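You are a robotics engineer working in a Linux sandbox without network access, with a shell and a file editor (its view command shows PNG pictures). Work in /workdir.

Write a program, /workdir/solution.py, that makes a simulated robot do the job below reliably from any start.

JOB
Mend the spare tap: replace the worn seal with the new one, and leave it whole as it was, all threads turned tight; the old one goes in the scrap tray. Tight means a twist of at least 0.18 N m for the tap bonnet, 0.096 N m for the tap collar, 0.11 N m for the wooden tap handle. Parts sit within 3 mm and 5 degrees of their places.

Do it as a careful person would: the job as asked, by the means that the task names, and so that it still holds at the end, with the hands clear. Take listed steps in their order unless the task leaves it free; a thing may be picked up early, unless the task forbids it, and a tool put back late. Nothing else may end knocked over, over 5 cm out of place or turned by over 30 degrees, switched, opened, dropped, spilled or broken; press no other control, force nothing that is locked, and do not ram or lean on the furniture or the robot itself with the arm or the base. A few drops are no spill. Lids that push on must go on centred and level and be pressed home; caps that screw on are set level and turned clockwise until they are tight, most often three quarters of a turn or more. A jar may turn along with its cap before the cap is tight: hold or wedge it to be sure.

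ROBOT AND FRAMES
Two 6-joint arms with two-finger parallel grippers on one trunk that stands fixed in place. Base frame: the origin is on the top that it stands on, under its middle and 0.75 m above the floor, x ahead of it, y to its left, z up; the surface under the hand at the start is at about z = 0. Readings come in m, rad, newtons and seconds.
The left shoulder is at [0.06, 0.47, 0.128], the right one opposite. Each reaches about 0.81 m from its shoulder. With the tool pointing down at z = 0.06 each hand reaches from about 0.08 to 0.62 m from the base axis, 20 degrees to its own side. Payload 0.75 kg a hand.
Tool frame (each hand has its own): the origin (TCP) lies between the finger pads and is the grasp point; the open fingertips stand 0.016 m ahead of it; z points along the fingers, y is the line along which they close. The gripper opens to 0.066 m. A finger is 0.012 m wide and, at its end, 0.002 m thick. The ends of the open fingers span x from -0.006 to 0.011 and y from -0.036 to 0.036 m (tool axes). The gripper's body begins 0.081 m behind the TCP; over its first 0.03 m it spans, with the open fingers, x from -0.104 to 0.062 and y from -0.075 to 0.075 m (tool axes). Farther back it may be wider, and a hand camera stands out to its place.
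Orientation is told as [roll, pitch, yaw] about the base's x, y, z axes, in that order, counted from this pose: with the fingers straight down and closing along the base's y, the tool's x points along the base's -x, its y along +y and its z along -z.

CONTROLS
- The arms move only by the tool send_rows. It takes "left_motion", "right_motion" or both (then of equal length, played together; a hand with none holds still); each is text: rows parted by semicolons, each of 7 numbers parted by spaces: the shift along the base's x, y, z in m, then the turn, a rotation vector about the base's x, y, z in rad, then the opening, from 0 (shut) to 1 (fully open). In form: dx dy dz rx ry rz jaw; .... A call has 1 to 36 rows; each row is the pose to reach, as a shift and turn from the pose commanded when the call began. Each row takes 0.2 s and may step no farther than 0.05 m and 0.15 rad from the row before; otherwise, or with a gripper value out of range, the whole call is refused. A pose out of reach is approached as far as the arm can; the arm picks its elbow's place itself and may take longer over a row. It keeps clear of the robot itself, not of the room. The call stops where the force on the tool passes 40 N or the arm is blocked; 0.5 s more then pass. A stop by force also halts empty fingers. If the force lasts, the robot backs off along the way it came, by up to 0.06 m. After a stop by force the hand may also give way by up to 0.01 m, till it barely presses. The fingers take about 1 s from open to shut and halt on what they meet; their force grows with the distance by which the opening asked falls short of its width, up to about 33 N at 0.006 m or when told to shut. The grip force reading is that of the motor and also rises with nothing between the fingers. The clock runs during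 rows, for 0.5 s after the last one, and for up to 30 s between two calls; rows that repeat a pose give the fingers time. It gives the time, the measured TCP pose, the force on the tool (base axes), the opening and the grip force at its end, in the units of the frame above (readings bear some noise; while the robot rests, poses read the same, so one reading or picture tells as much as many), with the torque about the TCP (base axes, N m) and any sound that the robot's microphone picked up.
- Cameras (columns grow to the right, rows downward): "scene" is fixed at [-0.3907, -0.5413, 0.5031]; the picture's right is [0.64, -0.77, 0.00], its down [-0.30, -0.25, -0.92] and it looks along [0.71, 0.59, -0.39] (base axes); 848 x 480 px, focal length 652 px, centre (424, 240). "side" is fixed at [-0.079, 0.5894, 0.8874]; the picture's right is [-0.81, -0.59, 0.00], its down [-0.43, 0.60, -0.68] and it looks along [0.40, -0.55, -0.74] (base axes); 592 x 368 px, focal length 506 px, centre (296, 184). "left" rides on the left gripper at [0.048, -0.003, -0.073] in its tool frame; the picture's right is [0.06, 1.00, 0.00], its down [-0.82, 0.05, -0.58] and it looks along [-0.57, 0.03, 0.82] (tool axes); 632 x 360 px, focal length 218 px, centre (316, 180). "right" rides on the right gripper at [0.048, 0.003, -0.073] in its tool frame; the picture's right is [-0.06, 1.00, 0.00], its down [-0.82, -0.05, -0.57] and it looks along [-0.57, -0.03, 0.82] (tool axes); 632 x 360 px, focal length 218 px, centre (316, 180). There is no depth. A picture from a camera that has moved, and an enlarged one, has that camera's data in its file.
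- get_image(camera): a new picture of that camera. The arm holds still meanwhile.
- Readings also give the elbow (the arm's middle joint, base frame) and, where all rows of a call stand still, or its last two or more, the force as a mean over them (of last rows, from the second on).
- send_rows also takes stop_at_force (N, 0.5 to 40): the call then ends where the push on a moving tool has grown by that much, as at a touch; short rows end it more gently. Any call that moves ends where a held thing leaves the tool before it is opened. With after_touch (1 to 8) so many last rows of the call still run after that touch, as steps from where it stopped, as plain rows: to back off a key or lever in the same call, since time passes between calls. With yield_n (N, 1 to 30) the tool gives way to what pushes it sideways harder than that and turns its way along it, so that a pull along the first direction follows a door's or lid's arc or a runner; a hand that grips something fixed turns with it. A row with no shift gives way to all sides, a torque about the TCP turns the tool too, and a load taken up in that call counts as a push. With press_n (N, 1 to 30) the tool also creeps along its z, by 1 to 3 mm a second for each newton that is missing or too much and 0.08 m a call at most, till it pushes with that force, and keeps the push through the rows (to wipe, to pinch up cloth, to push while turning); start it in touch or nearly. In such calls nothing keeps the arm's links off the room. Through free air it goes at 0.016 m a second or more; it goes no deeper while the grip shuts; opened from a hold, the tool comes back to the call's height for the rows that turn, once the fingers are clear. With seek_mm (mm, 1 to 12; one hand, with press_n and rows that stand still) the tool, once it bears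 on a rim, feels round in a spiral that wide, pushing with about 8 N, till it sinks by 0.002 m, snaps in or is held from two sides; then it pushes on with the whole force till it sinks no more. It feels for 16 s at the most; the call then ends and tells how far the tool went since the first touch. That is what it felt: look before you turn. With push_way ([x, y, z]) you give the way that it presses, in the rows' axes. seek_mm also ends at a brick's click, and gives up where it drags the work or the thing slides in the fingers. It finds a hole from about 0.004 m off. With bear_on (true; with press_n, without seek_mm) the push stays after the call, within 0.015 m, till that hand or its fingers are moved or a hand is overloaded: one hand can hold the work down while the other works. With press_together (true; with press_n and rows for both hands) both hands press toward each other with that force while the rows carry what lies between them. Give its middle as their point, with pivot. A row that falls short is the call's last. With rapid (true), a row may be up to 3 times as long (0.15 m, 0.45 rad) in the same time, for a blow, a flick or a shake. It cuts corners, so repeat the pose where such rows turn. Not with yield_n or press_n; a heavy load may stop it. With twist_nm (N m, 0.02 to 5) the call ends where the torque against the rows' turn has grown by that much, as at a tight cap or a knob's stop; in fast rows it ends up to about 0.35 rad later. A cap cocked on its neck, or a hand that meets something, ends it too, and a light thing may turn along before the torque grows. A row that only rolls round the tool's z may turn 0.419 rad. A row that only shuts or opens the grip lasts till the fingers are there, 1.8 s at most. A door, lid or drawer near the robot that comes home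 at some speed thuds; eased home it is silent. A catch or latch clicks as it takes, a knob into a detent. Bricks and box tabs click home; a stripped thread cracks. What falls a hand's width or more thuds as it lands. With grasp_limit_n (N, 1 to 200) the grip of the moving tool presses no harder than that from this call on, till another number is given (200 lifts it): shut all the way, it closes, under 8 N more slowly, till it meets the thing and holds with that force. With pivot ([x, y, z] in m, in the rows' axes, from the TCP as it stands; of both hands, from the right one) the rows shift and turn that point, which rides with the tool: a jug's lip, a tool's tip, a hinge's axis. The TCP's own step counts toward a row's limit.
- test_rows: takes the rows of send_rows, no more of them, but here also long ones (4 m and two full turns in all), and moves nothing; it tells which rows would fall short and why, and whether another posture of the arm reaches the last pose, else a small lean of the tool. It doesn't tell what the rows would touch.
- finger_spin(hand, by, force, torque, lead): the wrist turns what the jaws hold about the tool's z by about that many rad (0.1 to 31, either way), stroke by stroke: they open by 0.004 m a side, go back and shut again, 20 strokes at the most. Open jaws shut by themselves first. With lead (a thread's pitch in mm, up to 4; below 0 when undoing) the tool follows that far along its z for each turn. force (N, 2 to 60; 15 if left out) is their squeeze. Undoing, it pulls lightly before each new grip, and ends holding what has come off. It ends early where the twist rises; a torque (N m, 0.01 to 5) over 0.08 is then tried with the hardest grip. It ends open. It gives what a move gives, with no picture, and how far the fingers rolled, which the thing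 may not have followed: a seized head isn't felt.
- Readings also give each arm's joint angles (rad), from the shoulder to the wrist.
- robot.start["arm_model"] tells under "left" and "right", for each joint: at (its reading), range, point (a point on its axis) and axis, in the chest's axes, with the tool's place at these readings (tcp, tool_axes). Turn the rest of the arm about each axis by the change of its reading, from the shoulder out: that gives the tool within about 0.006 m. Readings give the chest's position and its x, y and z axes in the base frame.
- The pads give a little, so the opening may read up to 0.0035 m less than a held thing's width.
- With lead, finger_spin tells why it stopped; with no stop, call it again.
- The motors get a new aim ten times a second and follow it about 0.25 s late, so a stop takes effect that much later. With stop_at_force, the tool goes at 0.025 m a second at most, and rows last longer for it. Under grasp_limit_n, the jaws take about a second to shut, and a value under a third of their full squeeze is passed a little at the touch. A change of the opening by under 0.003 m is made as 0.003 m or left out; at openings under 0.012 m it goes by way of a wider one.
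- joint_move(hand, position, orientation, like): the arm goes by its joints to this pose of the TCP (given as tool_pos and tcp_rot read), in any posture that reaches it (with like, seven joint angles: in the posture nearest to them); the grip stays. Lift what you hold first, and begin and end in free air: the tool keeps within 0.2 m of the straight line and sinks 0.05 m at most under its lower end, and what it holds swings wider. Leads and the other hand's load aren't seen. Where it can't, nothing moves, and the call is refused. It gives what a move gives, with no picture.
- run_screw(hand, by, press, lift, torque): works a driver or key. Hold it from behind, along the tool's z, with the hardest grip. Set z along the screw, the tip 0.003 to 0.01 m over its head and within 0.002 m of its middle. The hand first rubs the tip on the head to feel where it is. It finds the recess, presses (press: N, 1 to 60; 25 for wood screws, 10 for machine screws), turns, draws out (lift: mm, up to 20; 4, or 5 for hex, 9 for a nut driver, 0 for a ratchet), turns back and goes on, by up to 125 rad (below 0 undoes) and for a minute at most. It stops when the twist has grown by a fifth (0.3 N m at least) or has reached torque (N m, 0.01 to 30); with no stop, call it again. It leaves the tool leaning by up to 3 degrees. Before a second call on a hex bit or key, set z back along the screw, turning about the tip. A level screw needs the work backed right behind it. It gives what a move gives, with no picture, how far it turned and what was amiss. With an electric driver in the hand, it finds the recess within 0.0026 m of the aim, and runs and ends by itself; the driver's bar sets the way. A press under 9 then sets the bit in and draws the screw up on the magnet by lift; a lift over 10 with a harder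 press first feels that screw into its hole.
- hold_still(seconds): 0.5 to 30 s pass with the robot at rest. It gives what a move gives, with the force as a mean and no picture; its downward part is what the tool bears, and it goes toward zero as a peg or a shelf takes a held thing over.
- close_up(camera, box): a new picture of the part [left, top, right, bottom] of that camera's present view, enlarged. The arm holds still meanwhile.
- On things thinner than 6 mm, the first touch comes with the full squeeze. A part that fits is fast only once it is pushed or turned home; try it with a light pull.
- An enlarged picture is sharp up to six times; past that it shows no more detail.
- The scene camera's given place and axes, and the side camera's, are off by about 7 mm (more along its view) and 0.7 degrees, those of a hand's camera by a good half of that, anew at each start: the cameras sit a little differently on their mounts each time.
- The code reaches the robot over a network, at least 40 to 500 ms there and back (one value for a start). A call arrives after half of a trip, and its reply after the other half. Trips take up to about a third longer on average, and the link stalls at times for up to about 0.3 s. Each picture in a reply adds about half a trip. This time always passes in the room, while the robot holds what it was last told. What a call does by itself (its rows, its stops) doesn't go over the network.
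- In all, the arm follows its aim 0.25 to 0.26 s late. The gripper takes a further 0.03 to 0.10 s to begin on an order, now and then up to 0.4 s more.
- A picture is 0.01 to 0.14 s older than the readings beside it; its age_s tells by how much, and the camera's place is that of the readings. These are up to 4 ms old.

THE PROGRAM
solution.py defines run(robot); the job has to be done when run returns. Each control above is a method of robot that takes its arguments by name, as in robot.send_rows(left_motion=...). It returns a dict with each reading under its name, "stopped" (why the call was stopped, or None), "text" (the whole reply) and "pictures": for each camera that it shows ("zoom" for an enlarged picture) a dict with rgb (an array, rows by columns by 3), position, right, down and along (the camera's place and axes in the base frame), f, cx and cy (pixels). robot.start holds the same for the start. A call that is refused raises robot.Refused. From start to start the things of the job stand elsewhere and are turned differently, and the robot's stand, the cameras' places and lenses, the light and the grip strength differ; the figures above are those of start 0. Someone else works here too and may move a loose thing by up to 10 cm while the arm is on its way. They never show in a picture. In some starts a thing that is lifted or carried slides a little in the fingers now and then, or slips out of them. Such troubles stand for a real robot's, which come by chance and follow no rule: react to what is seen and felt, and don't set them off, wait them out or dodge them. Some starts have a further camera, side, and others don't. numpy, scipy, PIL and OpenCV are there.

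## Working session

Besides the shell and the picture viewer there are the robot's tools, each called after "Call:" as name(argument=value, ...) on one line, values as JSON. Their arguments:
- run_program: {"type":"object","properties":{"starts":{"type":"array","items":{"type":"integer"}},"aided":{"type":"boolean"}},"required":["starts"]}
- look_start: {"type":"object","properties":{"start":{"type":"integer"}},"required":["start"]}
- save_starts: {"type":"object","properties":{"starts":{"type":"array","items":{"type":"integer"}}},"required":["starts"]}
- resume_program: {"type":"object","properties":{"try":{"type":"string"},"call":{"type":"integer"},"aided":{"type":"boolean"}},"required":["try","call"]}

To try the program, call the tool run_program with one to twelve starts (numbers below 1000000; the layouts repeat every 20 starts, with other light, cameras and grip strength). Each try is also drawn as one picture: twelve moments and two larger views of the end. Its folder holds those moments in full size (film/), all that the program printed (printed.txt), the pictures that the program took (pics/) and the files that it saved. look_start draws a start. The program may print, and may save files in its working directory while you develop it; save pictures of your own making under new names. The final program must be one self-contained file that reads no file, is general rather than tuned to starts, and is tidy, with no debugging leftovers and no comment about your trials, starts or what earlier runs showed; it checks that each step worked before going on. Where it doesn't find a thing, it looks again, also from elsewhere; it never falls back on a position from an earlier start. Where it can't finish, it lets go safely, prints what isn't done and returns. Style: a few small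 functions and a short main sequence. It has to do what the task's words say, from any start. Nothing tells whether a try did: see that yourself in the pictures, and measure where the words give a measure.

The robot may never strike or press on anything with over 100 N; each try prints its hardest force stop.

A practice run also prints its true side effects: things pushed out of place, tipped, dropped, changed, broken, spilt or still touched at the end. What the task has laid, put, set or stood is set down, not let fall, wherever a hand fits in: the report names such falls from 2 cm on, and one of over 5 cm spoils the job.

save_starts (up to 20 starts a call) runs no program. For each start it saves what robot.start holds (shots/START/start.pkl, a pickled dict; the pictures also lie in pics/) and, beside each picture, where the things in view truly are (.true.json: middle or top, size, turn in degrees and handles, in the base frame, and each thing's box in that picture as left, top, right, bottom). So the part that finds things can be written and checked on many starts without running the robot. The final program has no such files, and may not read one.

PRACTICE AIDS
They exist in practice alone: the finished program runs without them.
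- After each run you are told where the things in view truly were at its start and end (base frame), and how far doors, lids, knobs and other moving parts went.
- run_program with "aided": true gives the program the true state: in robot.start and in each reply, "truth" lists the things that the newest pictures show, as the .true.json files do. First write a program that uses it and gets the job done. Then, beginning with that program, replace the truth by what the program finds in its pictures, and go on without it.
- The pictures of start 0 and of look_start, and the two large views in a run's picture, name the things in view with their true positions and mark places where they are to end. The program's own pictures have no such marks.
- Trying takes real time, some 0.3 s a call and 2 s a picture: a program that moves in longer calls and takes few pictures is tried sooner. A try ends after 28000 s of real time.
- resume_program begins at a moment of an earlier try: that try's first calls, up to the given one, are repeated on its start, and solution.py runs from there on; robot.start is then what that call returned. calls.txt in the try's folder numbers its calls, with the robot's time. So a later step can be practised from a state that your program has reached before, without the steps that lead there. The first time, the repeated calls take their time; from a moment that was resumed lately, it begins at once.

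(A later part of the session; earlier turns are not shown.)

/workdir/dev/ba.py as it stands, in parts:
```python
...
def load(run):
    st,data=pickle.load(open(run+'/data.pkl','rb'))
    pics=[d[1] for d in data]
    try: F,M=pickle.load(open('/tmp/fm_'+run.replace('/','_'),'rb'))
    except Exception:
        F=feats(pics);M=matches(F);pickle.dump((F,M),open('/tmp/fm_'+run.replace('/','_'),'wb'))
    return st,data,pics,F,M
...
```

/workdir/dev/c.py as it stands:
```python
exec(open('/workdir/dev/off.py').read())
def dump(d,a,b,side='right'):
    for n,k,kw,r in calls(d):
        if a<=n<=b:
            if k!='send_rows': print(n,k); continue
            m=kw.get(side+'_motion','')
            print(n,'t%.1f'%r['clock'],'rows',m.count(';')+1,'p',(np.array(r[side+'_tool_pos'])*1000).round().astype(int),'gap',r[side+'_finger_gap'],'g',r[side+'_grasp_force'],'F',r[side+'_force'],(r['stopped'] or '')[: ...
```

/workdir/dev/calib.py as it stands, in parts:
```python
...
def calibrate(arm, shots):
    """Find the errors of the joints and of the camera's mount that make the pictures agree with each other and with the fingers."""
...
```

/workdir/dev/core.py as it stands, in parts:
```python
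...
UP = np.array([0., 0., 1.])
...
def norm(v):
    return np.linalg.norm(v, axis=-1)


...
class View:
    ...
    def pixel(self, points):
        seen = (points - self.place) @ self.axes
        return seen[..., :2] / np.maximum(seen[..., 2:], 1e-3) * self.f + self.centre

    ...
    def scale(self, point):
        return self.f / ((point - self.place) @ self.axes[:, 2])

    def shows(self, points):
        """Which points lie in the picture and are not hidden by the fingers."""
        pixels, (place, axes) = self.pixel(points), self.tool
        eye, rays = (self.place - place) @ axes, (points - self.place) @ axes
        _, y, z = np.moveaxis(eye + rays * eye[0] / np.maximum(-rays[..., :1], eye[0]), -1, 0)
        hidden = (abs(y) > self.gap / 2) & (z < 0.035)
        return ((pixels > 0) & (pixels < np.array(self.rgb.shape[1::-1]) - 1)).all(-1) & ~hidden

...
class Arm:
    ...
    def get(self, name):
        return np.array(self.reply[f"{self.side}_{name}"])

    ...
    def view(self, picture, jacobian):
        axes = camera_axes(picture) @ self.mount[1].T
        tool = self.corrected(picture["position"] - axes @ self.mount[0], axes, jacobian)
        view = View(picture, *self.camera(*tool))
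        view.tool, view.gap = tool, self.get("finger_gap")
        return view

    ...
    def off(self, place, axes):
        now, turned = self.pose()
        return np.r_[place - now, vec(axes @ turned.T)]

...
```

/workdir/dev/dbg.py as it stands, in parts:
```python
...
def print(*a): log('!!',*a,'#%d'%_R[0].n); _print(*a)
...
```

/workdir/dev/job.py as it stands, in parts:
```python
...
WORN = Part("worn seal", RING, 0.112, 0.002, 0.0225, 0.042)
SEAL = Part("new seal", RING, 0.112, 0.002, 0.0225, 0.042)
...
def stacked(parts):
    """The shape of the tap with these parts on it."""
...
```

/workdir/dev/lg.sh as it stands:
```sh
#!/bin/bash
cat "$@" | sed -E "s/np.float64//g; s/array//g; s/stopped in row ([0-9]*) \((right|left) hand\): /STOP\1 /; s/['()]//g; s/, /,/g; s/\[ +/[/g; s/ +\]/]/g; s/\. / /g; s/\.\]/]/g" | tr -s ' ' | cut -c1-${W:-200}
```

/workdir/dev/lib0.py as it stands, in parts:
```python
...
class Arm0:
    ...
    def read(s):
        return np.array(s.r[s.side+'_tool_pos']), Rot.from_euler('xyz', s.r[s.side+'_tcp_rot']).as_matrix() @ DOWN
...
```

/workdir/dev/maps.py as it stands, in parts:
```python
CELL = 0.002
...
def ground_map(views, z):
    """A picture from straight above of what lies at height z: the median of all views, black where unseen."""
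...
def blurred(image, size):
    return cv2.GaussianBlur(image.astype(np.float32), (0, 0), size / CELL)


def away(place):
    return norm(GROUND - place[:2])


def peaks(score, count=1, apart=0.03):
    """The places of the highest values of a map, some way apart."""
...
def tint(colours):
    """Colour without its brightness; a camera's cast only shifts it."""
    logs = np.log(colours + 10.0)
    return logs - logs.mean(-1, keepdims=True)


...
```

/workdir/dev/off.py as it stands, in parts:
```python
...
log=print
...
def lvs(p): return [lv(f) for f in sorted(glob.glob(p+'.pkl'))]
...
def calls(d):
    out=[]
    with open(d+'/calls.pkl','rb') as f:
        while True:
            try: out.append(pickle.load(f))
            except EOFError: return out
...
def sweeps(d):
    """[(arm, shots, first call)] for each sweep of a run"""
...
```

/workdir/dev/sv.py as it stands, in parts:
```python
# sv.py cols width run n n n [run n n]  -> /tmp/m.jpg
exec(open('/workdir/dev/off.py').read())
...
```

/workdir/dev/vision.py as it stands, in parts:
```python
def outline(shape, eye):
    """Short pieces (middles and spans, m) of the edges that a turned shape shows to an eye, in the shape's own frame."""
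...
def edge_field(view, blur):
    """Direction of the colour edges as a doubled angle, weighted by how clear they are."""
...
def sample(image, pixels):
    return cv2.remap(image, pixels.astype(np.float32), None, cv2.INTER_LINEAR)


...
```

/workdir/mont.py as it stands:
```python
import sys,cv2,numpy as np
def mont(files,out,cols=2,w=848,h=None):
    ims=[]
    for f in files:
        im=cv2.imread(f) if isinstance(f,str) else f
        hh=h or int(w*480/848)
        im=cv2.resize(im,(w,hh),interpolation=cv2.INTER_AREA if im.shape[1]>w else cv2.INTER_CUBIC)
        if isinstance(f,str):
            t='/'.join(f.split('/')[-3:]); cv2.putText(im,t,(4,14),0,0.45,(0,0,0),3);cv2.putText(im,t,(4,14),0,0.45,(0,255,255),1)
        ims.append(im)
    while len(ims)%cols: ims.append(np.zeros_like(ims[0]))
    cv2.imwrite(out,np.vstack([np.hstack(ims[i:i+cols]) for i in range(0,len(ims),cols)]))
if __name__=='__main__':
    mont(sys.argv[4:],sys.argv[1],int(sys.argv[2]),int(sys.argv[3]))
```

```bash
cd /workdir; cat > /tmp/t7.py <<'E'
exec(open('/workdir/dev/off.py').read())
from collections import defaultdict
for key,sh in (('WORN',stacked([WORN])),('SEAL',stacked([SEAL]))):
  A=defaultdict(list)
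  for s in (101,102,104,105,106,107,108,111):
    for v in lvs('runs/026_start%d/v*'%s):
        if len(v.shape[0])!=len(sh[0]) or v.shape[1]!=sh[1] or ('scrap' in v.name)!=(key=='WORN') or v.span[0]<.01: continue
        F=edge_field(v,0.9); pts,sp=outline(sh,v.place-v.fit); px=v.pixel(v.fit+pts); u,w=(v.pixel(v.fit+pts+sp)-px).T; L=np.hypot(u,w)
        m=(sample(F,px[None])[0]*np.c_[w*w-u*u,-2*u*w]).sum(1)/L**2
        for p,d,mm,l,ok in zip(pts*1000,sp,m,L,v.shows(v.fit+pts)):
            if ok: A[('side',int(p[2]//4*4),round(norm(p[:2]))) if abs(d[2])>1e-5 else ('arc',round(p[2],1),round(norm(p[:2]),1))].append((mm,l/v.scale(v.fit+.12*UP)*1000,v.name))
  print(key)
  for k in sorted(A): 
    a=np.array([x[:2] for x in A[k]]); print('  ',k,'len %.1f'%(a[:,1].sum()/len(set(x[2] for x in A[k]))),'m %.2f'%np.average(a[:,0],weights=a[:,1]))
E
python3 /tmp/t7.py | dev/lg.sh | paste - - - 
```

```text
WORN	 arc,96.0,10.0 len 26.7 m 0.17	 arc,104.0,10.8 len 29.6 m 0.31
 arc,112.0,11.2 len 31.6 m 0.52	 arc,117.6,11.2 len 16.9 m 0.40	 arc,118.0,3.7 len 1.7 m 0.32
 arc,118.0,4.6 len 18.3 m 0.46	 arc,118.0,10.9 len 54.9 m 0.39	 arc,130.0,3.7 len 8.6 m 0.29
 arc,130.0,4.0 len 11.5 m 0.19	 arc,138.0,3.9 len 2.4 m 0.05	 arc,138.0,4.0 len 4.2 m 0.28
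 arc,150.8,2.8 len 2.7 m 0.50	 arc,150.8,2.9 len 6.0 m 0.36	 arc,150.8,3.0 len 3.5 m 0.35
 arc,152.0,1.9 len 11.7 m 0.37	 side,96,10 len 4.9 m 0.36	 side,100,10 len 2.1 m 0.22
 side,104,11 len 5.7 m 0.50	 side,108,11 len 2.2 m 0.39	 side,112,11 len 6.0 m 0.59
 side,116,4 len 1.9 m 0.42	 side,116,11 len 2.5 m 0.45	 side,120,4 len 5.9 m 0.19
 side,124,4 len 6.0 m 0.37	 side,128,4 len 4.1 m 0.44	 side,132,4 len 6.2 m 0.67
 side,136,4 len 5.1 m 0.50	 side,140,3 len 6.8 m 0.63	 side,144,3 len 6.9 m 0.68
 side,148,2 len 1.8 m 0.50	 side,148,3 len 4.9 m 0.51	SEAL
 arc,96.0,10.0 len 21.3 m 0.44	 arc,104.0,10.8 len 24.1 m 0.28	 arc,112.0,11.2 len 27.9 m 0.40
 arc,117.6,11.2 len 27.8 m 0.75	 arc,118.0,3.7 len 2.0 m 0.58	 arc,118.0,4.6 len 18.4 m 0.43
 arc,118.0,10.9 len 59.9 m 0.65	 arc,130.0,3.7 len 8.6 m -0.33	 arc,130.0,4.0 len 11.7 m 0.28
 arc,138.0,4.0 len 5.3 m 0.61	 arc,139.5,3.0 len 2.5 m 0.50	 arc,150.8,3.0 len 7.6 m 0.54
 arc,152.0,1.9 len 13.2 m 0.30	 side,96,10 len 6.2 m 0.22	 side,104,11 len 6.7 m 0.12
 side,108,11 len 2.2 m 0.32	 side,112,11 len 4.2 m 0.73	 side,116,4 len 1.4 m 0.75
 side,116,11 len 1.7 m 0.63	 side,120,4 len 4.2 m 0.79	 side,124,4 len 3.8 m 0.70
 side,128,4 len 2.6 m 0.75	 side,132,4 len 4.4 m 0.76	 side,136,4 len 3.7 m 0.35
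 side,140,3 len 4.9 m 0.48	 side,144,3 len 5.0 m 0.30	 side,148,2 len 1.9 m -0.22
 side,148,3 len 3.5 m 0.65		
```

```bash
cd /workdir; cat > /tmp/t8.py <<'E'
exec(open('/workdir/dev/off.py').read())
M={}
for s in (100,102,103,109,110):
    S=[x for x in sweeps('runs/026_start%d'%s) if x[0].side=='right']
    arm=S[0][0]; calibrate(arm,S[0][1]); out=[]
    for _,shots,n,g in S[:2]:
        arm.reply=dict(arm.reply,right_finger_gap=float(g))
        out.append(ground_map([arm.view(*sh) for sh in shots],0.006))
    M[s]=out
pickle.dump(M,open('/tmp/maps.pkl','wb'))
E
python3 /tmp/t8.py; cat > /tmp/t9.py <<'E'
exec(open('/workdir/dev/off.py').read())
M=pickle.load(open('/tmp/maps.pkl','rb'))
def changes(before, after, size):
    logs=[np.dstack([tint(g), 0.4*np.log(g[...,1:2]+10.0)]) for g in (before,after)]
    seen=blurred(before.any(2)&after.any(2),0.004)>0.99
    change=blurred(norm(logs[1]-logs[0])*seen,size)
    xx,xy,yy=(cv2.Sobel(change,-1,*k)*(size/CELL)**2 for k in((2,0),(1,1),(0,2)))
    return change,-(xx+yy)/2-np.hypot((xx-yy)/2,xy)
ims=[]
for s,(a,b) in M.items():
    c,bl=changes(a,b,0.008); c2,bl2=changes(a,b,0.016)
    print(s,[((p[:2]*1000).round().astype(int).tolist(),round(float(bl[away(p)<.002].max()),2)) for p in peaks(bl,7)])
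    print('   h',[((p[:2]*1000).round().astype(int).tolist(),round(float(c2[away(p)<.002].max()),2)) for p in peaks(c2,4,.06)])
    if s in(103,102,109): ims+=[b[::-1,::-1,::-1][:,250:].copy(),np.dstack([np.clip(bl*800,0,255).astype(np.uint8)[::-1,::-1][:,250:]]*3)]
mont(ims,'/tmp/m.jpg',2,500)
E
python3 /tmp/t9.py | dev/lg.sh
```

```text
100 [[156,-254],1.18,[560,74],0.39,[682,2],0.38,[224,198],0.37,[680,106],0.29,[686,-362],0.28,[452,-332],0.27]
 h [[540,-488],0.43,[156,-256],0.28,[484,-466],0.22,[264,110],0.2]
102 [[302,-472],1.14,[698,-22],0.73,[328,194],0.47,[586,-358],0.32,[636,-274],0.27,[326,-532],0.26,[602,-508],0.21]
 h [[548,-490],0.39,[300,-470],0.28,[492,-468],0.21,[328,186],0.21]
103 [[216,222],0.44,[624,180],0.41,[502,-484],0.29,[250,108],0.26,[464,-240],0.17,[630,14],0.16,[698,-346],0.12]
 h [[470,-482],0.35,[236,128],0.25,[616,176],0.2,[204,214],0.17]
109 [[302,-472],1.21,[574,178],0.76,[546,190],0.26,[556,-68],0.26,[494,-470],0.23,[530,-96],0.21,[520,-170],0.2]
 h [[548,-490],0.37,[300,-470],0.26,[492,-468],0.22,[538,-98],0.2]
110 [[304,-470],1.17,[580,164],0.52,[654,-118],0.28,[682,-168],0.26,[664,-62],0.25,[490,-468],0.24,[656,-200],0.22]
 h [[540,-486],0.38,[304,-470],0.28,[698,-124],0.27,[484,-464],0.21]
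```

View /tmp/m.jpg

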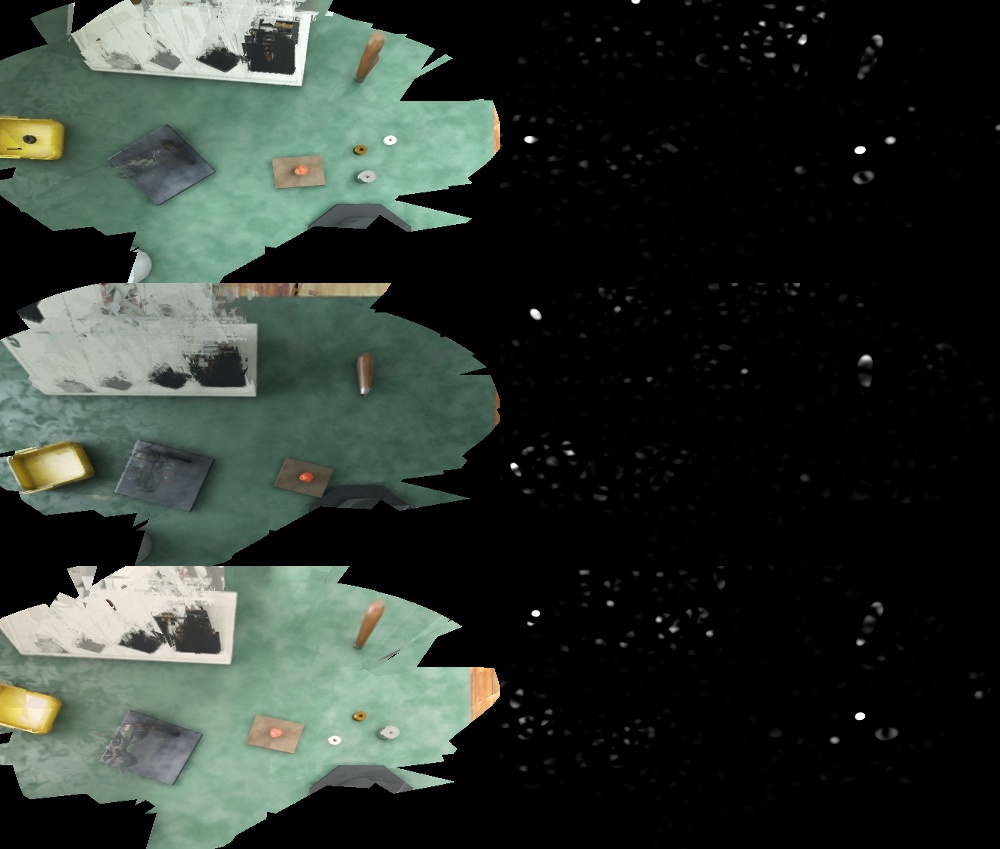

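```bash
cd /workdir; cat > dev/moves.py <<'E'
exec(open('/workdir/dev/off.py').read())
for d in sorted(glob.glob('/workdir/runs/'+sys.argv[1])):
    try: C=calls(d)
    except Exception: continue
    last={}; out=[]; carried=[]
    for n,k,kw,r in C:
        for s in('left','right'):
            if s+'_finger_gap' in r and r[s+'_grasp_force']>5: carried.append((n,np.array(r[s+'_tool_pos'])))
        for t in r.get('truth',[]):
            p=np.array(t.get('centre',t.get('top')))
            if t['name'] in last:
                m,q=last[t['name']]
                if norm(p-q)>.012 and not any(m-3<=c<=n and norm(x-q)<.06 for c,x in carried[-400:]): out.append('%s #%d-%d %s->%s'%(t['name'],m,n,q,p))
            last[t['name']]=n,p
    if out: print(d[14:],out)
E
python3 dev/moves.py '02[3-9]*' | dev/lg.sh
```

```text
023_start7 [tap collar #551-552 [0.376 -0.506 0.006]->[0.314 -0.561 0.006]]
026_start111 [thumb nut #195-195 [0.1 -0.48 -0.299]->[0.04 -0.48 -0.299],thumb nut #195-196 [0.04 -0.48 -0.299]->[0.1 -0.48 -0.299],thumb nut #196-196 [0.1 -0.48 -0.299]->[0.04 -0.48 -0.299],thumb nut
```

```bash
cd /workdir; sed -i "s/if t\['name'\] in last:/if t['name'] in last and p[2]>-.1:/" dev/moves.py; python3 dev/moves.py '0[12]*' | W=400 dev/lg.sh; python3 - <<'E'
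exec(open('/workdir/dev/off.py').read())
dump=None
for n,k,kw,r in calls('runs/023_start7'):
    if 546<=n<=554: print(n,k,r.get('right_tool_pos'),r.get('right_finger_gap'),r['clock'])
names=set()
for s in range(100,112):
    for n,k,kw,r in calls('runs/026_start%d'%s):
        for t in r.get('truth',[]):
            if t.get('centre',t.get('top'))[2]>-.1: names.add(t['name'])
print(names)
E
```

```text
016_start0 [wooden tap handle #187-188 [0.052 -0.182 0.033]->[0.043 -0.193 0.013]]
016_start14 [spare tap stand #125-126 [0.321 -0.018 0.076]->[0.309 -0.016 0.077],tap bonnet #125-126 [0.321 -0.018 0.117]->[0.309 -0.016 0.118],spare tap stand #168-169 [0.301 0 0.076]->[0.342 0.009 0.097],tap bonnet #168-169 [0.301 0 0.117]->[0.344 -0.007 0.135],wooden tap handle #200-201 [0.349 -0.044 0.206]->[0.347 -0.028 0.207],spare tap stand #202-203 [0.341 0.013 0.095]->[0.337 0.043 0.076],
016_start4 [wooden tap handle #195-196 [0.288 0.006 0.056]->[0.203 0.08 0.013]]
023_start7 [tap collar #551-552 [0.376 -0.506 0.006]->[0.314 -0.561 0.006]]
546 send_rows [0.3178, -0.5077, 0.204] 0.0534 780.8
547 send_rows [0.3208, -0.508, 0.0642] 0.0534 782.6Traceback (most recent call last):
  File "<stdin>", line 4, in <module>
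KeyError: 'clock'
```

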